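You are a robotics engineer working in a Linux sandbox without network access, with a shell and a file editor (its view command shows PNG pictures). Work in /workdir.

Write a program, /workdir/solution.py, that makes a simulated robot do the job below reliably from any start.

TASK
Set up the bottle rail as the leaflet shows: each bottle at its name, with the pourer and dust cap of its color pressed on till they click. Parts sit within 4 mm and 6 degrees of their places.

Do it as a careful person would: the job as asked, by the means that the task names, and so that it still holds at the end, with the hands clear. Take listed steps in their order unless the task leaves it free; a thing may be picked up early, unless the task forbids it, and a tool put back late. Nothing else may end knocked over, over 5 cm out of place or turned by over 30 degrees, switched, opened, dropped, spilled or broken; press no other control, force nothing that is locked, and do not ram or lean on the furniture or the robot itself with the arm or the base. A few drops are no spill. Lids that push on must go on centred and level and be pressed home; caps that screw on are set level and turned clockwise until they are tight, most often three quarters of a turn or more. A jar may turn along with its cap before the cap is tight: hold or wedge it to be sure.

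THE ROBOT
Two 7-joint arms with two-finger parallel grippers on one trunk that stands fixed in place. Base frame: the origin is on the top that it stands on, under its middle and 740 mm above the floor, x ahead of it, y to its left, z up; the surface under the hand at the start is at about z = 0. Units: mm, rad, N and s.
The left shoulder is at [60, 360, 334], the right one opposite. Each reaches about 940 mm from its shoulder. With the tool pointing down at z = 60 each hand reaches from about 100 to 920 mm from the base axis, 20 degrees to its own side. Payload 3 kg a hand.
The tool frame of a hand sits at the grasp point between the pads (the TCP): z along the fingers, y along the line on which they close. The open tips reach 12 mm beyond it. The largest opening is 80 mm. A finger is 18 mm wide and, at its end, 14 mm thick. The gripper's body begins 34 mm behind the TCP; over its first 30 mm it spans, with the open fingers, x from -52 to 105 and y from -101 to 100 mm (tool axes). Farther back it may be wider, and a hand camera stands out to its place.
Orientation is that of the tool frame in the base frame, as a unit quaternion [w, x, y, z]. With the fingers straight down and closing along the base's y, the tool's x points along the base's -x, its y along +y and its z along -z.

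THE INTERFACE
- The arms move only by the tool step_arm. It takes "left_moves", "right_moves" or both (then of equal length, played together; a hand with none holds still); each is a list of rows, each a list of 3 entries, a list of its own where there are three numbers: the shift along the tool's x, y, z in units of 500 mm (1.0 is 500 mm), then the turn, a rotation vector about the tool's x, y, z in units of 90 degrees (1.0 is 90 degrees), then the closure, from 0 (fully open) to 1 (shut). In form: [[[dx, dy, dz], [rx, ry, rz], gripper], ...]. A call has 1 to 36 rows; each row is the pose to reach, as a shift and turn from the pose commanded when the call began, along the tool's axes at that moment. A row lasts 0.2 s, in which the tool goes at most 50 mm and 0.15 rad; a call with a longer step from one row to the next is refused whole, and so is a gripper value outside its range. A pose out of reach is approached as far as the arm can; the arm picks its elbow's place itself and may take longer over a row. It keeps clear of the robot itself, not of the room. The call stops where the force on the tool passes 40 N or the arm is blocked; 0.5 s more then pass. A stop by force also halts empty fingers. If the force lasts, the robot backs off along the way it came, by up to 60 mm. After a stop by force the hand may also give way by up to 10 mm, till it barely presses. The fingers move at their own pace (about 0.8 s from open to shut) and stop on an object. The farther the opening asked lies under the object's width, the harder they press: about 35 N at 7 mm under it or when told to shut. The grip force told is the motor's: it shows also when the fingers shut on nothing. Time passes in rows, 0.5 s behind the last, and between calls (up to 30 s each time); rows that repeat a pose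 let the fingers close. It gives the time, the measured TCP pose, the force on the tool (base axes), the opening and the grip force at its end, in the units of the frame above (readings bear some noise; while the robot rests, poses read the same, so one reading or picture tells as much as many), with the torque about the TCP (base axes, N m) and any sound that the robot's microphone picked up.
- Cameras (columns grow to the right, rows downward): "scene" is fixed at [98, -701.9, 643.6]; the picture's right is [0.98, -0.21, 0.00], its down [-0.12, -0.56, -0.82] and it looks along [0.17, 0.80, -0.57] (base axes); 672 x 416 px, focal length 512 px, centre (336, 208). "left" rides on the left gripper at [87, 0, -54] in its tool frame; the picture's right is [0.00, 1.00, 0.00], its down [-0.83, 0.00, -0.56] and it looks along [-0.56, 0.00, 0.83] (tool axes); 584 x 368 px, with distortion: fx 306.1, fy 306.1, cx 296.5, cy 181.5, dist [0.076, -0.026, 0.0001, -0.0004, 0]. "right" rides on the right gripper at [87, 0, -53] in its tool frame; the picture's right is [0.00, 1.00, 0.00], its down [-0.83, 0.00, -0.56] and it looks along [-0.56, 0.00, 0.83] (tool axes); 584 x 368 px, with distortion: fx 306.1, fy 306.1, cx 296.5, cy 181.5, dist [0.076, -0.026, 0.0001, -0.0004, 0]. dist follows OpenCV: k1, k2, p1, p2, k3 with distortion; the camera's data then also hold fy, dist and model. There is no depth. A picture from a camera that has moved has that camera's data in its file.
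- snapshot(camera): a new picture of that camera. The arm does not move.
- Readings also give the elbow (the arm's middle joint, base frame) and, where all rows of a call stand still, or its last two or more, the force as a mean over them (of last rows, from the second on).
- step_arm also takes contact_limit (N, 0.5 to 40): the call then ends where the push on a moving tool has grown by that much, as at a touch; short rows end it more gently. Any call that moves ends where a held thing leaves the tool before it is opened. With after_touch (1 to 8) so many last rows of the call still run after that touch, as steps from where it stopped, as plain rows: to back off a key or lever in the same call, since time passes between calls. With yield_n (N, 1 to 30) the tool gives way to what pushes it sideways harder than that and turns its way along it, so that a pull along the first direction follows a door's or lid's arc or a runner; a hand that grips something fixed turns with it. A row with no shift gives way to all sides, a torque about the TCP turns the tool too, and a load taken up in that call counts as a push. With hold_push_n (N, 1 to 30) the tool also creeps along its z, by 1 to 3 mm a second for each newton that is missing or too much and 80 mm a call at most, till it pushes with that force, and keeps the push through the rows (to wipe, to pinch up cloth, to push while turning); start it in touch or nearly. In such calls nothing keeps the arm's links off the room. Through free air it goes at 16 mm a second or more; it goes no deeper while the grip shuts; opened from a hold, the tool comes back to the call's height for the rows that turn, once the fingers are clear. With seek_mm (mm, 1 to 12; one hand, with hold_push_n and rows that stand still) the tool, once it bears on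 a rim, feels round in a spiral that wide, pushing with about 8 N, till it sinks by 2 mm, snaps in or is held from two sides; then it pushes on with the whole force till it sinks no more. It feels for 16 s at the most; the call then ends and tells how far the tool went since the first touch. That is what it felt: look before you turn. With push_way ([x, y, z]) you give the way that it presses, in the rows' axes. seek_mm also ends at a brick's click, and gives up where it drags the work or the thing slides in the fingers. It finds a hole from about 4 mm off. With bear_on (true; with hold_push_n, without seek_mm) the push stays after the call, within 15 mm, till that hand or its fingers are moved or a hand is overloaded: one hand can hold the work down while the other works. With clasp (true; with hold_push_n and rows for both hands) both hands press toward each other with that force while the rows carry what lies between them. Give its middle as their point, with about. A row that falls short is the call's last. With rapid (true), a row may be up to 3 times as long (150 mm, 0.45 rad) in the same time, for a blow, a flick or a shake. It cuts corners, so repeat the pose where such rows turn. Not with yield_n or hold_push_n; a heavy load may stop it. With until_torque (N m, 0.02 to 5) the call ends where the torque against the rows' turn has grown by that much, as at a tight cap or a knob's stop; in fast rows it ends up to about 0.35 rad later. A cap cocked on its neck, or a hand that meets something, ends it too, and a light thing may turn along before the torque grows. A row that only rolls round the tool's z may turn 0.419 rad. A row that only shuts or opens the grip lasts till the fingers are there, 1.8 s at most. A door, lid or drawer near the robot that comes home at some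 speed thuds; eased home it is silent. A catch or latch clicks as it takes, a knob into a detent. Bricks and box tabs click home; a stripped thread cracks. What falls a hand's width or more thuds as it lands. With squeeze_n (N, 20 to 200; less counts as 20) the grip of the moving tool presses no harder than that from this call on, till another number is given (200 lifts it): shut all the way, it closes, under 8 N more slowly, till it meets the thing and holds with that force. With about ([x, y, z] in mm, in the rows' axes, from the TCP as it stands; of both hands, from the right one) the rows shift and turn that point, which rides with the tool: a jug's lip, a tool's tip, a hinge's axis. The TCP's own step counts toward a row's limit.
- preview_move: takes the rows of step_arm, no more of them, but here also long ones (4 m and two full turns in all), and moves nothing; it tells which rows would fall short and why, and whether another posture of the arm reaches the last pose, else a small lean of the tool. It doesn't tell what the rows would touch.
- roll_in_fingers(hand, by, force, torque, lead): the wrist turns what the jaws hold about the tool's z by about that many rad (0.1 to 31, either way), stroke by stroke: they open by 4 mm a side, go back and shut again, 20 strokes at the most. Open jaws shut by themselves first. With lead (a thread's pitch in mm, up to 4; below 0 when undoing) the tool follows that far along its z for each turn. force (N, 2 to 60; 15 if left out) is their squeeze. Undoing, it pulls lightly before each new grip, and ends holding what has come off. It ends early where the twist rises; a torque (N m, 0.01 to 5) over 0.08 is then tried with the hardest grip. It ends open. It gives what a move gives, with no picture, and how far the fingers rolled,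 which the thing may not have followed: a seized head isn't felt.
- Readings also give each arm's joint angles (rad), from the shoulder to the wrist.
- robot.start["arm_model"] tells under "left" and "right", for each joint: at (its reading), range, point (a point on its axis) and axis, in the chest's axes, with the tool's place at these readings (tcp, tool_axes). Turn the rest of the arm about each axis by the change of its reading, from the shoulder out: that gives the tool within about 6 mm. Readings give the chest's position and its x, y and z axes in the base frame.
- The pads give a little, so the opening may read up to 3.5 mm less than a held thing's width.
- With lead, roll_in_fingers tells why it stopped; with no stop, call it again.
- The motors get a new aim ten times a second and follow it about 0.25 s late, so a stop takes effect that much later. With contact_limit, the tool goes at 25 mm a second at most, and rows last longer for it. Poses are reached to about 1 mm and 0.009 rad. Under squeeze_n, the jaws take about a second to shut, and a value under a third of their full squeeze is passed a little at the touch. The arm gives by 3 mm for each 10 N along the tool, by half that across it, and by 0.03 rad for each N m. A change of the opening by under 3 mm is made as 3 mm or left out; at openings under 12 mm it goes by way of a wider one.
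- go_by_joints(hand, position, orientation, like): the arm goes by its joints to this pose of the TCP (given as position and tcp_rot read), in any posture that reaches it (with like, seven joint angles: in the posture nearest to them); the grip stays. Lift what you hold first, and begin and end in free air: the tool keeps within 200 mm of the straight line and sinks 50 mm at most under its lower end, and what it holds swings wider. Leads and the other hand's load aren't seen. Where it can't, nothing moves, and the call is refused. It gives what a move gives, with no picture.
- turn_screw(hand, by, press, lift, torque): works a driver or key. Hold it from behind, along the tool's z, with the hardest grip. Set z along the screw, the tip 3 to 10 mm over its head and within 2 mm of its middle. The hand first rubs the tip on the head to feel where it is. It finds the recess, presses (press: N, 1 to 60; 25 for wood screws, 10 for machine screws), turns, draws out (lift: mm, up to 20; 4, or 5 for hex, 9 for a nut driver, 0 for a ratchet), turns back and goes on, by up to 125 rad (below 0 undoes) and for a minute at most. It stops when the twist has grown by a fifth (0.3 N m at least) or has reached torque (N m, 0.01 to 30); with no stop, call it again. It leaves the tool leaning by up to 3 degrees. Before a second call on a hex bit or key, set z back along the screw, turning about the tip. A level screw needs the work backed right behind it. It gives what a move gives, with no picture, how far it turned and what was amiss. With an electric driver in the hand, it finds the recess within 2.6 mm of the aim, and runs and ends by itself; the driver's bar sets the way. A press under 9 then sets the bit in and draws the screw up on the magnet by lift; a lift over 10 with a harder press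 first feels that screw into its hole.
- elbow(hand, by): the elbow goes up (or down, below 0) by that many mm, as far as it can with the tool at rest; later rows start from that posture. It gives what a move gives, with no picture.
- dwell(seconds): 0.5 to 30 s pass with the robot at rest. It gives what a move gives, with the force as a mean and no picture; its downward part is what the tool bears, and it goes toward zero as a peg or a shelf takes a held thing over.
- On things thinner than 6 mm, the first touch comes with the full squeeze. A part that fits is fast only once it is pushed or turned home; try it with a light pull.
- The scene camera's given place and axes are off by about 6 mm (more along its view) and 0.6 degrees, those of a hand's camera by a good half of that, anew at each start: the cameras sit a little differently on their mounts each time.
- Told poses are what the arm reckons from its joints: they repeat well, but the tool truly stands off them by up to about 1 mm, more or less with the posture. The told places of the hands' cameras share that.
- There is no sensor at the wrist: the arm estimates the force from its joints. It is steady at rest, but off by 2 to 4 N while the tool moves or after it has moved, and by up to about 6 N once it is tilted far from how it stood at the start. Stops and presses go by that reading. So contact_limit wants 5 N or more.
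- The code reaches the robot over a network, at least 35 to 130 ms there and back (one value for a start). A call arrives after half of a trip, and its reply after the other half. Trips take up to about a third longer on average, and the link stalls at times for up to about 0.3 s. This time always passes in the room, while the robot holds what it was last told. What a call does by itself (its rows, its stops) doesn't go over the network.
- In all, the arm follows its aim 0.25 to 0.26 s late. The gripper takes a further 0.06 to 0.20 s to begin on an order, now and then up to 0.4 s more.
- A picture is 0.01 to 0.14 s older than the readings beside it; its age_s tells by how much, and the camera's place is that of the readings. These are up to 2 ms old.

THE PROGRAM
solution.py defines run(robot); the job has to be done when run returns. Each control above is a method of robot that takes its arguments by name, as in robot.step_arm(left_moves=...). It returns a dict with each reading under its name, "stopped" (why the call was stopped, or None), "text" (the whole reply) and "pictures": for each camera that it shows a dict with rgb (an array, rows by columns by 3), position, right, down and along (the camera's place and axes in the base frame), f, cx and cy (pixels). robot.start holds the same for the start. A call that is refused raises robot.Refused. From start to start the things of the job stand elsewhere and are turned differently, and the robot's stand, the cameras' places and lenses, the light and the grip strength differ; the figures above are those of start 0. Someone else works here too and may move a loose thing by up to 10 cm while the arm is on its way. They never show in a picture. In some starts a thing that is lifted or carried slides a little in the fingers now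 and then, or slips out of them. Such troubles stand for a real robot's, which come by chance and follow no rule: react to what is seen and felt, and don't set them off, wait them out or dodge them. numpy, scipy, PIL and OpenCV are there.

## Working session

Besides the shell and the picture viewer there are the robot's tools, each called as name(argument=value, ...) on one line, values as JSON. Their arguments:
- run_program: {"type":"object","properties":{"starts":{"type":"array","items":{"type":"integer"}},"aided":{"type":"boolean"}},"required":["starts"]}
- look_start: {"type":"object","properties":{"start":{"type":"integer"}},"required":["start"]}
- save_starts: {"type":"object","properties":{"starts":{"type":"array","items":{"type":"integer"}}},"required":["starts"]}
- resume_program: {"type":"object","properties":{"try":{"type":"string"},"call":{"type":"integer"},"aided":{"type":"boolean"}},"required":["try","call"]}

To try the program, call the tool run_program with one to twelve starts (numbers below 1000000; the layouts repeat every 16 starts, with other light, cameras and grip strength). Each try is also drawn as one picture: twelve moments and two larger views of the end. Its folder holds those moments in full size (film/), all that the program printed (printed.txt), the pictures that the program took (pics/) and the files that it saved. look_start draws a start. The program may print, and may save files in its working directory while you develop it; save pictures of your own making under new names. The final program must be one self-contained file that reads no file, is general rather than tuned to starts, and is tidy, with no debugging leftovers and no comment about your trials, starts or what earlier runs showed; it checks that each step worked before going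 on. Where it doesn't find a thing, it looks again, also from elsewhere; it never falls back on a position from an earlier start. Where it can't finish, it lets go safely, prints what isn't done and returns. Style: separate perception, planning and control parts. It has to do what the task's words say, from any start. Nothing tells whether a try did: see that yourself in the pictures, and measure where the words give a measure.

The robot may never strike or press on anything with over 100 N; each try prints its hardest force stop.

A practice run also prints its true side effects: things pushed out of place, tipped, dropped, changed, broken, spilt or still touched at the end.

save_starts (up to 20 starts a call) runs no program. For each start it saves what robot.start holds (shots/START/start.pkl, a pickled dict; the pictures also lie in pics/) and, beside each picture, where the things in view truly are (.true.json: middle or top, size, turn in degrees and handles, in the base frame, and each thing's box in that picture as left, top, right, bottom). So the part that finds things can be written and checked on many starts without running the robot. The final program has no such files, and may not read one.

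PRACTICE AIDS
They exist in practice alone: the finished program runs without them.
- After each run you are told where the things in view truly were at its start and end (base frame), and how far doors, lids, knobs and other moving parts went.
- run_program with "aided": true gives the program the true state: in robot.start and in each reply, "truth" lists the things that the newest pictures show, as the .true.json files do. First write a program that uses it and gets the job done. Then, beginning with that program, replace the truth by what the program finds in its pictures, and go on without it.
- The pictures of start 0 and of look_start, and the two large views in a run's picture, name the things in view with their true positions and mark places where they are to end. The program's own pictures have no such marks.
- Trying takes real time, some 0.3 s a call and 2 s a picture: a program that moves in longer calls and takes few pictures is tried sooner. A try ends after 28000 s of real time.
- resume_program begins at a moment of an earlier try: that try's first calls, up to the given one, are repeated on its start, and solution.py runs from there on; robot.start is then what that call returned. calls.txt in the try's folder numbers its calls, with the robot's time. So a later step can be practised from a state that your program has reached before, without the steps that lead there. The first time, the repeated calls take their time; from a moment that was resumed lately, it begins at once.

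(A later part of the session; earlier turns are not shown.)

```bash
cd /workdir && cat src/see2.py src/see3.py src/see4.py
```

```text
def pad_outline(opening):
    """The edges of the two dark finger pads that the hand's camera sees, in the tool's axes."""
    edges = []
    for side in (-1.0, 1.0):
        mirror, face = np.array([1.0, side, 1.0]), np.array([0.0, side * opening / 2, 0.0])
        for start, end, count in PAD_EDGES:
            edges.append(straight_edge(face + mirror * start, face + mirror * end,
                                       face + mirror * (2, 3, 0), "dark", count, on_finger=True))
    return edges


def calibrate_mount(picture):
    """The camera's true pose in the tool's axes, from where a picture in these shows the pads."""
    told, outline = picture.camera, pad_outline(picture.opening)
    shift = best_shift(picture, ORIGIN, outline, lattice(*[np.arange(-16, 16.1, 1.6)] * 3), 3.0)

    def place(values):
        turn = turn_by(values[3:])
        return Pose(told.position - turn @ told.position + shift + values[:3], turn)

    fit = fit_outline([picture], place, lambda *_: outline, [8, 8, 8, 0.005, 0.005, 0.005], (6, 4, 2, 2))
    return fit.pose.relative(told), fit.support
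def top_outline(size, shown_by):
    half_length, half_width, height = size[0] / 2, size[1] / 2, size[2]
    corners = np.array([(-half_length, -half_width, height), (half_length, -half_width, height),
                        (half_length, half_width, height), (-half_length, half_width, height)])
    return [straight_edge(corners[i], corners[(i + 1) % 4], (0, 0, height), shown_by,
                          int(size[i % 2] / 6)) for i in range(4)]


def rail_outline():
    return top_outline(RAIL_SIZE, "pale") + [
        round_edge(np.array([offset, 0.0, RAIL_SIZE[2]]), WELL_RADIUS, "bright", 32, hole=True)
        for offset in WELL_OFFSETS]


def leaflet_outline(up_to):
    """The foot of the leaflet's front, and its two leaning sides up to that height."""
    half_width, half_depth, height = LEAFLET_SIZE[0] / 2, LEAFLET_SIZE[1] / 2, LEAFLET_SIZE[2]
    left, right = np.array([-half_width, -half_depth, 0]), np.array([half_width, -half_depth, 0])
    rise, inside = np.array([0, half_depth * up_to / height, up_to]), (0, -half_depth / 2, height / 2)
    return [straight_edge(start, end, inside, "pale", int(np.linalg.norm(end - start) / 6))
            for start, end in ((left, right), (left, left + rise), (right, right + rise))]


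def search_table(pictures, outline, height, full_turn, count=5):
    """The poses on the table at which a level outline at that height meets edges best."""
    cell = 4.0
    xs, ys = np.arange(-80, 880, cell), np.arange(-760, 840, cell)
    grid = np.stack(np.meshgrid(xs, ys, [height], indexing="ij"), -1)[:, :, 0]
    falls = {edge.shown_by: np.zeros(grid.shape[:2], complex) for edge in outline}
    views = np.zeros(grid.shape[:2])
    for picture in pictures:
        pixels = picture.project(grid)
        seen = cv2.erode(np.uint8(picture.sample("open", pixels) > 0.99), np.ones((5, 5)))
        views += seen
        for name in falls:
            along_x, along_y = np.gradient(cv2.GaussianBlur(picture.sample(name, pixels), (0, 0), 1.0))
            fall = -(along_x + 1j * along_y)
            falls[name] += seen * fall / (np.abs(fall) + 0.03)
    spectra = {name: np.fft.fft2(fall / np.maximum(views, 1)) for name, fall in falls.items()}

    best, best_angle = np.full(views.shape, -np.inf), np.zeros(views.shape)
    for angle in np.arange(0, 2 * np.pi if full_turn else np.pi, 0.045):
        stamps = {name: np.zeros(views.shape, complex) for name in falls}
        for edge in outline:
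            normals = np.cross(edge.tangents, UP)
            normals *= np.sign(((edge.points - edge.inside) * normals).sum(axis=1, keepdims=True))
            cells = np.round(edge.points @ turn_z(angle).T / cell).astype(int)
            np.add.at(stamps[edge.shown_by], (cells[:, 0], cells[:, 1]),
                      (normals[:, 0] + 1j * normals[:, 1]) * np.exp(1j * angle))
        score = np.fft.ifft2(sum(spectra[name] * np.fft.fft2(stamps[name]).conj() for name in falls)).real
        best_angle[score > best] = angle
        best = np.maximum(best, score)

    poses = []
    for _ in range(count):
        peak = np.unravel_index(best.argmax(), best.shape)
        poses.append(Pose(grid[peak] * [1, 1, 0], turn_z(best_angle[peak])))
        best[np.linalg.norm(grid - grid[peak], axis=-1) < 30] = -np.inf
    return poses


def fit_fixture(pictures, pose, outline, reaches):
    def place(values):
        return Pose(pose.position + [values[0], values[1], 0], pose.rotation @ turn_z(values[2]))

    return fit_outline(pictures, place, lambda *_: outline, [20, 20, 0.1], reaches)


def find_fixture(pictures, name):
    """The best fit of the rail, the drying block or the leaflet."""
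    if name == "leaflet":
        guesses = search_table(pictures, leaflet_outline(25), 0.0, True)
        outline, reaches = leaflet_outline(150), (20, 10, 5, 3)
    else:
        outline = rail_outline() if name == "rail" else top_outline(BLOCK_SIZE, "bright")
        guesses, reaches = search_table(pictures, outline, outline[0].points[0, 2], False), (5, 3, 2)
    return max((fit_fixture(pictures, guess, outline, reaches) for guess in guesses),
               key=lambda fit: fit.support * np.sqrt(fit.points))


def read_plates(pictures, rail):
    """The colours of the name plates in the order of the wells, or None if they weren't seen."""
    spots = np.array([(x, 0.0, z) for x in np.linspace(-26, 26, 7) for z in (19, 27, 35)])
    for side in (-1.0, 1.0):
        shades, weights = np.zeros((4, 4)), np.full((4, 1), 1e-6)
        for well, offset in enumerate(WELL_OFFSETS):
            points = rail.to_base(spots + [offset, side * RAIL_SIZE[1] / 2, 0])
            for picture in pictures:
                facing = unit(picture.camera.position - points[0]) @ rail.rotation[:, 1] * side
                pixels = picture.project(points[picture.shows(points)])
                if facing > 0.2 and len(pixels):
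                    shades[well] += [facing * picture.sample(colour, pixels).sum() for colour in COLOURS]
                    weights[well] += facing * len(pixels)
        shades /= weights
        wells, ranked = shades.argmax(axis=0), np.sort(shades, axis=0)
        if weights.min() > 2 and len(set(wells)) == 4 and (ranked[-1] - ranked[-2]).min() > 0.15:
            return [COLOURS[index] for index in np.argsort(wells)]
    return None


def bottle_outline(part, picture):
    """The near half of a bottle's label, and the ring of its rim, which looks dark from above."""
    eye, top = part.pose.to_local(picture.camera.position), RIM_HEIGHT * UP
    radius, edges = part.shape.radius_at(part.shape.middle), []
    if unit(eye - top)[2] > 0.25:
        edges += [round_edge(top, RIM_RADII[0], "dark", 24, hole=True), round_edge(top, RIM_RADII[1], "dark", 24)]
    for height in LABEL:
        ring = round_edge(height * UP, radius, part.colour, 48)
        near = (unit(eye - ring.points) * ring.points * [1, 1, 0]).sum(axis=1) / radius > 0.15
        points = ring.points[near]
        edges.append(Edge(points, ring.tangents[near], points + (np.mean(LABEL) - height) * UP, part.colour))
    distance = np.hypot(*eye[:2])
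    if distance > 2 * radius:
        for side in (-1, 1):
            foot = radius * direction(np.arctan2(eye[1], eye[0]) + side * np.arccos(radius / distance))
            edges.append(straight_edge(foot + LABEL[0] * UP, foot + LABEL[1] * UP, np.mean(LABEL) * UP, part.colour, 12))
    return [edge for edge in edges if len(edge.points)]


def part_outline(part, picture):
    """The visible outline of a part's coloured and dark pieces."""
    if part.kind == "bottle":
        return bottle_outline(part, picture)
    hulls = []
    for points in part.shape.rings:
        pixels = picture.project(part.pose.to_base(points))
        order = cv2.convexHull(pixels.astype(np.float32), returnPoints=False)[:, 0]
        order = np.r_[order, order[0]]
        hulls.append((points[order], pixels[order]))
    eye, pieces = part.pose.to_local(picture.camera.position), {}
    for index, ((shown_by, profile), (points, pixels)) in enumerate(zip(part.shape.bands, hulls)):
        if shown_by is None:
            continue
        way = np.r_[0, np.cumsum(np.linalg.norm(np.diff(pixels, axis=0), axis=1))]
        stations = np.linspace(0, way[-1], int(np.clip(way[-1] / 2, 8, 70)), endpoint=False)
        here, ahead = (np.stack([np.interp((stations + lead) % way[-1], way, column) for column in points.T], 1)
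                       for lead in (0.0, 0.5))
        spots = picture.project(part.pose.to_base(here))
        keep = np.ones(len(here), bool)
        for other, (other_shown_by, other_profile) in enumerate(part.shape.bands):
            joint = other_profile[0][0] if other > index else other_profile[-1][0]
            in_front = (eye[2] > joint) == (other > index)
            if other != index and (in_front or other_shown_by == shown_by):
                keep &= depth_inside(hulls[other][1], spots) < (-1.0 if other_shown_by != shown_by else 0.0)
        inside = np.tile(np.mean([profile[0][0], profile[-1][0]]) * UP, (len(here), 1))
        pieces.setdefault(shown_by, []).append((here[keep], unit(ahead - here + 1e-9)[keep], inside[keep]))
    edges = [Edge(*map(np.concatenate, zip(*arrays)), part.colour if shown_by == "colour" else shown_by)
             for shown_by, arrays in pieces.items()]
    if part.kind == "cap" and unit(eye)[2] < -0.3:
        edges.append(round_edge(np.zeros(3), CAP_BORE / 2, "bright", 24, hole=True))
    return [edge for edge in edges if len(edge.points)]


def depth_inside(polygon, pixels):
    """How far pixels lie inside a closed convex polygon as cv2.convexHull orders it."""
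    inward = unit(np.diff(polygon, axis=0)[:, ::-1] * [-1.0, 1.0] + 1e-9)
    return (pixels @ inward.T - (polygon[:-1] * inward).sum(axis=1)).min(axis=1)


def fit_part(pictures, part, axes, spread, reaches):
    """Shifts and turns a part, along and about the given axes, till its outline fits."""
    def place(values):
        turn = turn_by(axes @ values[3:])
        return Pose(part.middle + axes @ values[:3] + turn @ (part.pose.position - part.middle),
                    turn @ part.pose.rotation)

    pictures = [picture for picture in pictures
                if picture.shows([part.middle, part.point(0), part.point(part.shape.length)]).any()]
    fit = fit_outline(pictures, place, lambda pose, picture: part_outline(part.at(pose), picture),
                      spread, reaches)
    return replace(part, pose=fit.pose, score=fit.support * min(fit.points / 25, 1.0))


def reaches_for(picture, part, millimetres):
    """Narrowing search widths in pixels, for a part that may be so far from its supposed place."""
    reach = np.clip(millimetres * picture.focal[0] / np.linalg.norm(part.middle - picture.camera.position), 3, 24)
    return reach, reach / 2, max(reach / 4, 2), 2


def fit_resting(pictures, part, reaches):
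    spread = [10, 10, 0.5, 0.005, 0.005, 1e-4] if part.standing else [10, 10, 0.5, 1e-4, 0.03, 0.3]
    return fit_part(pictures, part, turn_z(part.azimuth), spread, reaches)


def colour_spots(picture, colour):
    """The middle pixel and the area of each patch of that colour."""
    patches = cv2.morphologyEx(np.uint8((picture.maps[colour] > 0.55) & (picture.maps["open"] > 0)),
                               cv2.MORPH_CLOSE, np.ones((3, 3)))
    _, _, statistics, middles = cv2.connectedComponentsWithStats(patches)
    return [(middle, row[4]) for middle, row in zip(middles[1:], statistics[1:]) if row[4] >= 25]


def first_glance(picture, part):
    """A quick measure of how well a guessed part covers its colours in the picture."""
    score = 0.0
    for shown_by, profile in part.shape.bands:
        if shown_by:
            heights = np.linspace(profile[0][0], profile[-1][0], 5)
            pixels = picture.project(part.point(heights[:, None]))
            score += picture.sample(part.colour if shown_by == "colour" else shown_by, pixels).clip(0, 1).mean()
    return score


def guesses_at(picture, kind, colour, pixel, area):
    """The ways in which a part of that kind could rest so as to show as this patch."""
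    guesses = []
    for elevation, height in SHAPES[kind].rests:
        middle = picture.on_plane(pixel, height)
        scale = picture.focal[0] / picture.camera.to_local(middle)[2]
        least, most = SHAPES[kind].patch
        if not least < area / scale ** 2 < most:
            continue
        if kind == "bottle":
            middle += 18 * unit((middle - picture.camera.position) * [1, 1, 0])
        if elevation == STANDING:
            guesses.append(resting(kind, colour, middle, 0.0, elevation))
            continue
        turned = [resting(kind, colour, middle, azimuth, elevation) for azimuth in np.arange(24) * np.pi / 12]
        scores = np.array([first_glance(picture, part) for part in turned])
        best = int((scores + (np.roll(scores, 1) + np.roll(scores, -1)) / 2).argmax())
        guesses += [turned[best]] + ([turned[best - 12]] if kind == "cap" else [])
    return guesses


def sightings(picture, kind, colour, allowed):
    """All the places where the picture shows something like such a part."""
    for pixel, area in colour_spots(picture, colour):
        guesses = [part for part in guesses_at(picture, kind, colour, pixel, area) if allowed(part)]
        if guesses:
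            reaches = reaches_for(picture, guesses[0], 14 if kind == "bottle" else 5)
            yield max((fit_resting([picture], part, reaches) for part in guesses), key=lambda part: part.score)
SEEN = 0.4
SEEN_WELL = 0.6


def in_sight(eye, target, tree, short_by=15.0):
    """Whether the line from the eye to the target passes clear of the tree's points."""
    length = np.linalg.norm(target - eye)
    line = target + np.arange(short_by, length, 4.0)[:, None] * (eye - target) / length
    return not np.isfinite(tree.query(line, distance_upper_bound=7.5)[0]).any()


def on_line_of_sight(picture, part, other):
    """Whether the other part covers the pixel at which this one's middle would show."""
    if picture.camera.to_local(other.middle)[2] < 20:
        return False
    hull = cv2.convexHull(picture.project(other.surface()).astype(np.float32))
    return cv2.pointPolygonTest(hull, tuple(map(float, picture.project(part.middle))), True) > -2


def tracked(picture, part):
    """Fits of a part at its last known place and, for a bottle, wherever its outline suits best."""
    starts = [part]
    if part.kind == "bottle":
        steps = np.arange(-120, 121, 4.0)
        shift = best_shift(picture, part.pose, part_outline(part, picture), lattice(steps, steps, [0.0]), 2.5)
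        starts.append(part.at(part.pose.shifted(shift)))
    return [fit_resting([picture], start, reaches_for(picture, start, 6)) for start in starts]


def find_parts(pictures, scene, wanted, within=np.inf):
    """The best sighting of each wanted (kind, colour), no farther than that from its last place."""
    fixtures = cKDTree(np.concatenate(replace(scene, block=None, parts={}).surface()))
    candidates = []
    for (kind, colour), picture in product(wanted, pictures):
        known = scene.parts.get(f"{colour} {kind}")

        def allowed(part):
            return (np.abs(part.middle[:2]).max() < 900
                    and (known is None or np.linalg.norm((part.middle - known.middle)[:2]) < within)
                    and in_sight(picture.camera.position, part.middle, fixtures))

        parts = list(sightings(picture, kind, colour, allowed))
        if known and picture.shows([known.middle])[0]:
            parts += [part for part in tracked(picture, known) if allowed(part)]
        for part in parts:
            if part.score > SEEN:
                jointly = fit_resting(pictures, part, (3, 2, 2)) if len(pictures) > 1 else part
                candidates.append((replace(jointly, score=(part.score + jointly.score) / 2), picture))

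    names, found = {f"{colour} {kind}" for kind, colour in wanted}, {}
    others = [part for name, part in scene.parts.items() if name not in names]
    for part, picture in sorted(candidates, key=lambda entry: -entry[0].score):
        rivals = [other for other in others + list(found.values()) if other.kind != part.kind or other.colour != part.colour]
        if part.score > SEEN and part.name not in found and not any(
                on_line_of_sight(picture, part, other) if other.colour == part.colour
                else part.kind == other.kind == "bottle" and np.linalg.norm(part.middle - other.middle) < 40
                for other in rivals):
            found[part.name] = part
    return found


def squashed_view(picture, held):
    """The picture as taken in the tool's axes, stretched so that a squeezed cap seems round again."""
    camera = picture.tool.relative(picture.camera)
    scale = np.array([1.0, min(picture.opening / CAP_WIDTH, 1.0) if held.kind == "cap" else 1.0, 1.0])
    return picture.seen_from(Pose(camera.position / scale, camera.rotation * scale[:, None]), ORIGIN)


def measure_held(picture, held):
    """The held part in the tool's axes, as the picture shows it. It may have slid or turned."""
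    picture = squashed_view(picture, held)

    def fitted(start, looseness):
        spread = np.array([1.0, 0.4, 1.0, 0.02, 0.025, 0.02]) * [looseness, 1, looseness, 1, looseness, 1]
        return fit_part([picture], start, np.eye(3), spread, reaches_for(picture, start, 2 + looseness))

    best = fitted(held, 1)
    for slide, turn in sorted(product((0, -7, 7), (0, -0.25, 0.25, -0.55, 0.55)),
                              key=lambda start: abs(start[0]) / 20 + abs(start[1])):
        if best.score > 0.75:
            break
        start = held.at(Pose(ORIGIN.position, turn_y(turn)).carry(held.pose.shifted(slide * held.axis)))
        fit = fitted(fitted(start, 4), 1)
        if fit.score > max(best.score + 0.1, SEEN_WELL):
            best = fit
    return best if best.score > SEEN else held


def measure_seated(pictures, part):
    """A part that stands in the rail or on another, at the place where the pictures show it."""
    return fit_part(pictures, part, np.eye(3), [1.5, 1.5, 0.7, 0.003, 0.003, 1e-4], reaches_for(pictures[-1], part, 5))


def measure_rail(pictures, rail):
    return fit_fixture(pictures, rail, rail_outline(), (10, 5, 3, 2))
```

```bash
cd /workdir && cat src/ctl.py src/obst.py tmp/dev.py tmp/lib.py tmp/v1.py
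```

```text
class Mishap(Exception):
    """A step did not go as it should."""


class Refusal(Mishap):
    """The robot did not accept a call."""


class Stuck(Exception):
    """The job cannot go on."""


class Link:
    """The calls to the robot, its latest readings, and the count of clicks that it has heard."""

    def __init__(self, robot):
        self.robot, self.readings, self.clicks = robot, dict(robot.start), 0

    def call(self, control, **arguments):
        try:
            reply = getattr(self.robot, control)(**arguments)
        except self.robot.Refused as refusal:
            raise Refusal(f"a move was refused: {refusal}") from refusal
        self.readings.update(reply)
        self.clicks += "snap" in str(reply.get("heard"))
        return reply


def told_camera(shot):
    axes = np.transpose([shot["right"], shot["down"], shot["along"]])
    return Pose(np.array(shot["position"], float), Rotation.from_matrix(axes).as_matrix())


class Arm:
    """One arm with its gripper and its camera.

    Its aim is the pose that it was last told; barred are the postures that the robot would not take.
    """

    FULL_OPENING = 80.0
    CAP_OPENING = 11.5
    # The waiting posture: out to the side, with the shoulder's bulge turned out of the other arm's way.
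    HOME = np.array([-1.5, -0.2, 0.95, 2.05, 0.15, 1.2, 0.0])

    def __init__(self, link, hand):
        self.link, self.hand = link, hand
        self.kinematics = Kinematics(link.readings["arm_model"][hand], np.array(link.readings["chest position"]))
        self.aim, self.asked_opening = self.tool, self.FULL_OPENING
        self.held, self.dropped, self.barred = None, None, []
        shot = link.readings["pictures"][hand]
        self.mount, self.calibrated = self.tool.relative(told_camera(shot)), False
        self.calibrate(shot)

    def reading(self, name):
        return np.array(self.link.readings[f"{self.hand}_{name}"], float)

    @property
    def tool(self):
        return Pose(self.reading("position"), Rotation.from_quat(np.roll(self.reading("tcp_rot"), -1)).as_matrix())

    @property
    def joints(self):
        return self.reading("joint angles")

    @property
    def opening(self):
        return float(self.reading("gripper_width"))

    @property
    def at_home(self):
        return np.abs(self.joints - self.HOME).max() < 0.3

    @property
    def carried(self):
        """The held part in the base frame."""
        return self.held.at(self.tool.carry(self.held.pose))

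    # ---- Camera

    def calibrate(self, shot):
        mount, support = calibrate_mount(Picture(shot, self.mount, ORIGIN, self.opening))
        if support > 0.65:
            self.mount, self.calibrated = mount, True

    def look(self):
        self.link.call("dwell", seconds=0.5)
        self.check_grip()
        shot = self.link.call("snapshot", camera=self.hand)["pictures"][self.hand]
        if not self.calibrated and self.held is None:
            self.calibrate(shot)
        return Picture(shot, self.tool.carry(self.mount), self.tool, self.opening)

    # ---- Moves

    def send(self, control, end, **arguments):
        """Makes a move that is to end at that pose. Returns whether nothing stopped it."""
        reply = self.link.call(control, **arguments)
        fell_short = "out of reach" in reply["text"]
        self.aim = self.tool if reply["stopped"] or fell_short else end
        self.check_grip()
        if fell_short and end.gap(self.tool)[0] > 3:
            self.barred.append(self.joints)
            raise Mishap(f"the {self.hand} arm cannot go on that way")
        return not reply["stopped"]

    def step(self, poses, **options):
        rows = [[(local.position / 500).tolist(),
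                 (Rotation.from_matrix(local.rotation).as_rotvec() / (np.pi / 2)).tolist(),
                 1 - self.asked_opening / self.FULL_OPENING] for local in map(self.aim.relative, poses)]
        return self.send("step_arm", poses[-1], **{f"{self.hand}_moves": rows}, **options)

    def check_arrival(self, done):
        """After a move through free air the tool has to be at its aim."""
        distance, angle = self.aim.gap(self.tool)
        if distance > 2 or angle > 0.02:
            self.aim = self.tool
        if not done or distance > 10:
            raise Mishap(f"the {self.hand} arm stopped short")

    def move(self, *corners):
        """Goes along straight lines through free air."""
        corners = [self.aim, *corners]
        poses = [pose for a, b in zip(corners, corners[1:]) for pose in straight_line(a, b, 30)]
        for first in range(0, len(poses), 30):
            self.check_arrival(self.step(poses[first:first + 30]))

    def feel_to(self, pose, limit, stride=5.0):
        """Goes slowly straight to the pose till the push grows by limit. Returns the way left."""
        self.step(straight_line(self.aim, pose, stride)[:36], contact_limit=limit)
        return pose.gap(self.tool)[0]

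    def ease_off(self):
        self.step([self.tool])

    def travel(self, waypoints, splits=2):
        """Goes by its joints through the postures; a leg that is refused, in halves."""
        for joints in waypoints:
            pose = self.kinematics.pose(joints)
            quaternion = np.roll(Rotation.from_matrix(pose.rotation).as_quat(), 1)
            try:
                self.check_arrival(self.send("go_by_joints", pose, hand=self.hand, position=pose.position.tolist(),
                                             orientation=quaternion.tolist(), like=joints.tolist()))
            except Refusal:
                if not splits:
                    self.barred.append(joints)
                    raise
                self.travel([(self.joints + joints) / 2, joints], splits - 1)

    # ---- Gripper

    def set_opening(self, opening):
        if abs(opening - self.asked_opening) > 0.5:
            self.asked_opening = opening
            self.step([self.aim])

    def grips(self):
        return self.opening > 3 and self.reading("grasp_force") > 0.7

    def check_grip(self):
        if self.held and not self.grips():
            self.held, self.dropped = None, self.carried
            raise Mishap(f"the {self.dropped.name} slipped out of the fingers")

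    def take_hold(self, part):
        """Shuts the fingers on the part; on a cap, which is soft, only till they feel it."""
        held = part.at(self.tool.relative(part.pose))
        if part.kind == "cap":
            opening = width_in_fingers(held)
            while opening > self.CAP_OPENING and self.reading("grasp_force") < 1.5:
                opening = opening - 4 if opening > self.CAP_OPENING + 7 else self.CAP_OPENING
                self.set_opening(opening)
        else:
            self.set_opening(0.0)
        if not self.grips():
            raise Mishap(f"the fingers missed the {part.name}")
        self.held = held.at(held.pose.shifted([0.0, -held.middle[1], 0.0]))

    def let_go(self, opening):
        self.held, self.dropped = None, self.carried
        self.set_opening(max(opening, self.opening + 5))
class Obstacles:
    """What an arm has to keep off: points on the things, a floor and the two walls."""

    BACK_WALL, LEFT_WALL = 750.0, 790.0

    def __init__(self, points, floor=0.0):
        self.points, self.floor = np.concatenate(points), floor
        self.tree = cKDTree(self.points)

    def room_clearance(self, points):
        return np.minimum(points[..., 2] - self.floor, np.minimum(self.BACK_WALL - points[..., 0],
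                                                                  self.LEFT_WALL - points[..., 1]))

    def ball_clearance(self, centres, radii):
        """The least gap of each set of balls (..., b, 3)."""
        distances = self.tree.query(centres, distance_upper_bound=150)[0]
        return (np.minimum(distances, self.room_clearance(centres)) - radii).min(axis=-1)

    def box_clearance(self, poses, boxes):
        """The least gap of boxes in the tool's axes, over the poses."""
        boxes, least = np.array(boxes, float), 40.0
        low, high = boxes[:, 0].min(axis=0) - least, boxes[:, 1].max(axis=0) + least
        near = self.points[np.linalg.norm(self.points[:, :2] - poses[0].position[:2], axis=1) < 300]
        local = np.concatenate([pose.to_local(near) for pose in poses])
        local = local[((local > low) & (local < high)).all(axis=1), None]
        beyond = np.maximum(boxes[:, 0] - local, local - boxes[:, 1])
        gaps = np.linalg.norm(np.maximum(beyond, 0), axis=-1) + np.minimum(beyond.max(axis=-1), 0)
        return float(gaps.min(initial=least))

    def body_clearance(self, poses):
        corners = np.concatenate([box_corners(box) for box in HAND_BOXES])
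        room = min(self.room_clearance(pose.to_base(corners)).min() for pose in (poses[0], poses[-1]))
        return min(self.box_clearance(poses, HAND_BOXES), float(room))


def stand_surface(shoulders):
    """Points round the robot's mast, which leans backward, and round the feet of its arms."""
    points = [circle(np.array([-0.15 * height, 0, height]), 60 if height < 135 else 32, 18)
              for height in range(0, 800, 15)]
    for shoulder in shoulders:
        foot = shoulder * [1, 1, 0]
        points += [circle(foot + height * UP, np.interp(height, (65, 110), (98, 80)), 72)
                   for height in range(0, 250, 8)]
        points.append(box_surface((120, 190, 70), 15) + foot - [100, 0, 0])
    return np.concatenate(points)


# ---- development logging only
import pickle, time as _time, traceback
np.set_printoptions(suppress=True, linewidth=200)
_BN={'blue':'light rum','yellow':'gold rum','red':'dark rum','green':'lime juice'}
_D=dict(f=None,truth={},log=[],link=None,pic=None,t=0,n=0)
def _w(*a): print('%3d %4.0f'%(_D['n'],_D['t']),*a,file=_D['f'],flush=True)
def _tn(p): return 'small %s bottle'%_BN[p.colour] if p.kind=='bottle' else p.colour+(' pourer' if p.kind=='pourer' else ' dust cap')
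def _err(p,axes=None):
    t=_D['truth'].get(_tn(p))
    if not t: return ''
    e=p.point(p.shape.length/2)-t['centre']
    w=unit((p.middle-_D['pic'].camera.position)*[1,1,0]); e=np.array([e@w,e@np.cross(UP,w),e[2]])
    return 'err(depth,lat,z) %s tilt %.0f/%.0f'%(e.round(1),np.degrees(np.arccos(np.clip(p.axis[2],-1,1))),t['tilt'])+(' yaw %.0f/%.0f'%(np.degrees(p.azimuth),t['yaw']) if p.kind=='cap' and not p.standing else '')
_call=Link.call
def _logged_call(self,control,**kw):
    h=kw.get('hand') or kw.get('camera') or ('left' if 'left_moves' in kw else 'right'); q0=np.array(self.readings[h+'_joint angles']); t0=self.readings['time_s']
    try: r=_call(self,control,**kw)
    except Mishap as m: _w('  REFUSED',control,h,m,kw.get('position'),kw.get('like'),q0); raise
    _D['n']+=1; R=self.readings; _D['t']=R['time_s']; q=np.array(R[h+'_joint angles'])
    if control=='snapshot':
        old=_D['truth']; new={t['name']:t for t in r.get('truth',[])}
        _D['truth']=new; _D.setdefault('all',{})
        for n,t in new.items():
            o=_D['all'].get(n)
            if o and np.linalg.norm(np.subtract(o['centre'],t['centre']))>3 and not any(a.held and _tn(a.held)==n for a in _D['job'].arms.values()): _w('  (truth moved)',n,o['centre'],'->',t['centre'],t['tilt'])
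            _D['all'][n]=t
    x=(' STOP '+r['stopped'][:150] if r.get('stopped') else '')+(' HEARD '+str(r['heard']) if r.get('heard') else '')+(' OUT-OF-REACH' if 'out of reach' in r['text'] else '')
    if control=='go_by_joints': _w('  gj',h[0],np.round(kw['position']),'dq %.2f dt %.1f off %.2f'%(np.abs(q-q0).max(),R['time_s']-t0,np.abs(q-kw['like']).max()),q.round(2),x)
    if control=='step_arm': _w('  st',h[0],len(kw[h+'_moves']),kw.get('contact_limit',''),R[h+'_position'],'F',R[h+'_contact_force'],'w',R[h+'_gripper_width'],R[h+'_grasp_force'],q.round(2),x)
    return r
Link.call=_logged_call
_look=Arm.look
def _logged_look(self):
    p=_look(self); q=copy.copy(p); q.__dict__.pop('maps',None); q.rgb=q.rgb.astype(np.uint8)
    P=lambda a:(a.position,a.rotation); T=lambda a:(a.kind,a.colour,P(a.pose),a.score); sc=_D['job'].scene
    _D['log'].append(dict(n=_D['n'],hand=self.hand,by=[f.name for f in traceback.extract_stack()[-4:-1]],rgb=q.rgb,camera=P(p.camera),tool=P(p.tool),opening=p.opening,joints=self.joints,focal=p.focal,centre=p.centre,dist=p.distortion,truth=_D['truth'],held=self.held and T(self.held),parts=[T(a) for a in sc.parts.values()],fix={k:getattr(sc,k) and P(getattr(sc,k)) for k in ('rail','block','leaflet')},plates=sc.plates,seated=set(_D['job'].seated)))
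    _D['pic']=p; return p
Arm.look=_logged_look
def _wrap(name,show):
    f=globals()[name]
    def g(*a,**k):
        r=f(*a,**k); _w(name,show(r,*a)); return r
    globals()[name]=g
_wrap('find_parts',lambda r,pics,*a:''.join('\n            %s %.2f %s'%(n,p.score,_err(p)) for n,p in r.items()))
_wrap('measure_held',lambda r,pic,h:'%s %.2f shift %s turn %.1f %s'%(r.name,r.score,(r.pose.position-h.pose.position).round(1),np.degrees(angle_between(r.axis,h.axis)),_err(r.at(pic.tool.carry(r.pose)))))
_wrap('measure_seated',lambda r,pic,p:'%s %.2f shift %s %s'%(r.name,r.score,(r.pose.position-p.pose.position).round(1),_err(r)))
_wrap('measure_rail',lambda r,pics,p:'%.2f n%d shift %s true %s got %s'%(r.support,r.points,(r.pose.position-p.position).round(1),(_D['truth'].get('bottle rail') or {}).get('centre'),r.pose.position.round(1)))
_wrap('find_fixture',lambda r,pics,n:'%s %.2f %s'%(n,r.support,r.pose.position.round(1)))
_wrap('calibrate_mount',lambda r,*a:'%.2f %s'%(r[1],r[0].position.round(1)))
_wrap('plan_move_aside',lambda r,*a:r and r.middle.round())
_choose=Job.choose
def _logged_choose(self,parts):
    t=_time.process_time(); r=_choose(self,parts)
    if r: a,p,v,s=r; _w('\n==== choose',a.hand,p.name,p.middle.round(),'aside' if s else '','az %.0f lean %.0f h %d open %.0f cost %.1f cpu %.0f'%(np.degrees(v.grasp.azimuth),np.degrees(v.grasp.lean),v.grasp.height,v.opening,v.cost,_time.process_time()-t))
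    return r
Job.choose=_logged_choose
_hold=Arm.take_hold
def _logged_hold(self,part): _w('take_hold %.2f'%part.score,_err(part)); return _hold(self,part)
Arm.take_hold=_logged_hold
_push=Job.push_home
def _logged_push(self,arm,visit,goal): _w('push_home goal',goal.position.round(1),'slant %.0f'%np.degrees(angle_between(goal.rotation[:,2],-UP))); return _push(self,arm,visit,goal)
Job.push_home=_logged_push
def _mishap_init(self,*a): Exception.__init__(self,*a); _w('MISHAP',*a)
Mishap.__init__=_mishap_init
_init=Job.__init__
def _job_init(self,robot): _D['job']=self; _init(self,robot)
Job.__init__=_job_init
_run=run
def run(robot):
    _D['f']=open('dev.txt','w'); t=_time.time()
    try: _run(robot)
    finally:
        pickle.dump(_D['log'],open('looks.pkl','wb')); _w('real %.0f cpu %.0f'%(_time.time()-t,_time.process_time()))
import sys,os; sys.path.insert(0,'/workdir/tmp')
from data import *; from base import q2R
from mont import mont
for f in ('p1_common.py','see1.py','see2.py','see3.py','see4.py','kin.py','obst.py','plan.py','ctl.py','job.py'):
    if os.path.exists('/workdir/src/'+f): exec(compile(open('/workdir/src/'+f).read(),'/workdir/src/'+f,'exec'))
np.set_printoptions(suppress=True,linewidth=200)
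def told(p): 
    R=np.array([p['right'],p['down'],p['along']]).T; u,_,v=np.linalg.svd(R); return Pose(np.array(p['position'],float),u@v)
def tcp(o,h): return Pose(np.array(o[h+'_position']),q2R(o[h+'_tcp_rot']))
def calibrated(L,start=None,verbose=False):
    """list of pictures with .tag .hand .truth"""
    o0=start or L[-1][2]; out=[]; M={}
    for h in ('left','right'):
        p=o0['pictures'][h]; t=tcp(o0,h).relative(told(p)); m,s=calibrate_mount(Picture(p,t,ORIGIN,o0[h+'_gripper_width'])); M[h]=(t,m)
        if verbose: print(h,np.round(m.position,1),round(s,2),end=' ')
    for tag,h,o in L:
        if h not in M: continue
        t,m=M[h]; p=o['pictures'][h]; tool=tcp(o,h); pic=Picture(p,tool.carry(m),tool,o.get(h+'_gripper_width',80)); pic.tag,pic.hand,pic.truth=tag,h,{x['name']:x for x in o.get('truth',[])}; out.append(pic)
    return out
def draw(pic,pose,edges,z=4,box=None,im=None):
    if im is None: im=cv2.resize(np.clip(pic.rgb,0,255).astype(np.uint8)[...,::-1],None,fx=z,fy=z,interpolation=cv2.INTER_CUBIC)
    for e in edges:
        for u in pic.project(pose.to_base(e.points)): cv2.circle(im,tuple(np.round((u+.5)*z-.5).astype(int).tolist()),1,(255,0,255),-1)
    return im if box is None else im[max(0,box[1])*z:box[3]*z,max(0,box[0])*z:box[2]*z]
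def ortho(pic,o,ex,ey,xr,yr,res,step=5):
    from cam import grid
    X,Y=np.meshgrid(np.arange(xr[0],xr[1],res),np.arange(yr[1],yr[0],-res)); uv=pic.project(np.array(o)+X[...,None]*ex+Y[...,None]*ey).astype(np.float32)
    return grid(cv2.remap(np.clip(pic.rgb,0,255).astype(np.uint8)[...,::-1],uv[...,0],uv[...,1],cv2.INTER_CUBIC),xr,yr,res,step)
BN={'blue':'light rum','yellow':'gold rum','red':'dark rum','green':'lime juice'}
def tname(kind,c): return 'small %s bottle'%BN[c] if kind=='bottle' else c+(' pourer' if kind=='pourer' else ' dust cap')
def perr(p,t):
    c=p.point(p.shape.length/2); yaw=np.degrees(np.arctan2(p.axis[1],p.axis[0])); tilt=np.degrees(np.arccos(p.axis[2]))
    return c-t['centre'],tilt-t['tilt'],((yaw-t['yaw']+180)%360-180 if p.kind=='cap' and t['tilt']>45 else 0)
def looks(run):
    out={}
    for e in pickle.load(open('/workdir/runs/%s/looks.pkl'%run,'rb')):
        p=Picture(dict(rgb=e['rgb'],f=e['focal'][0],fy=e['focal'][1],cx=e['centre'][0],cy=e['centre'][1],dist=e['dist']),Pose(*e['camera']),Pose(*e['tool']),e['opening'])
        P=lambda a:a and Part(a[0],a[1],Pose(*a[2]),a[3])
        p.n,p.hand,p.by,p.truth,p.held,p.seated,p.run=e['n'],e['hand'],e['by'],e['truth'],P(e['held']),e['seated'],run
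        p.scene=Scene(plates=e['plates'],parts={P(a).name:P(a) for a in e['parts']},**{k:v and Pose(*v) for k,v in e['fix'].items()}); out[p.n]=p
    return out
def snapto(part,pic):
    """the part moved to its true centre"""
    t=pic.truth[tname(part.kind,part.colour)]; return part.at(part.pose.shifted(np.array(t['centre'])-part.point(part.shape.length/2)))
def overlay(pic,parts,z=2,pads=True):
    im=draw(pic,ORIGIN,[],z)
    if pads: im=draw(pic,pic.tool,pad_outline(pic.opening),z,im=im)
    for p in parts: im=draw(pic,p.pose,part_outline(p,pic),z,im=im)
    cv2.putText(im,'%s %s'%(pic.run[:3],pic.n),(5,25),0,.8,(255,255,255),2); return im
from lib import *
L=looks(sys.argv[1]); ims=[]
for n in map(int,sys.argv[2:]):
    p=L[n]; parts=[p.held.at(p.tool.carry(p.held.pose))] if p.held else []
    im=overlay(p,parts,2,False); ims.append(im[250:736,284:884] if p.held else cv2.resize(im,(600,486)))
    cv2.putText(ims[-1],str(n),(5,25),0,.8,(255,255,255),2)
while len(ims)%3: ims.append(ims[0]*0)
cv2.imwrite('v.png',np.vstack([np.hstack(ims[i:i+3]) for i in range(0,len(ims),3)]))
```

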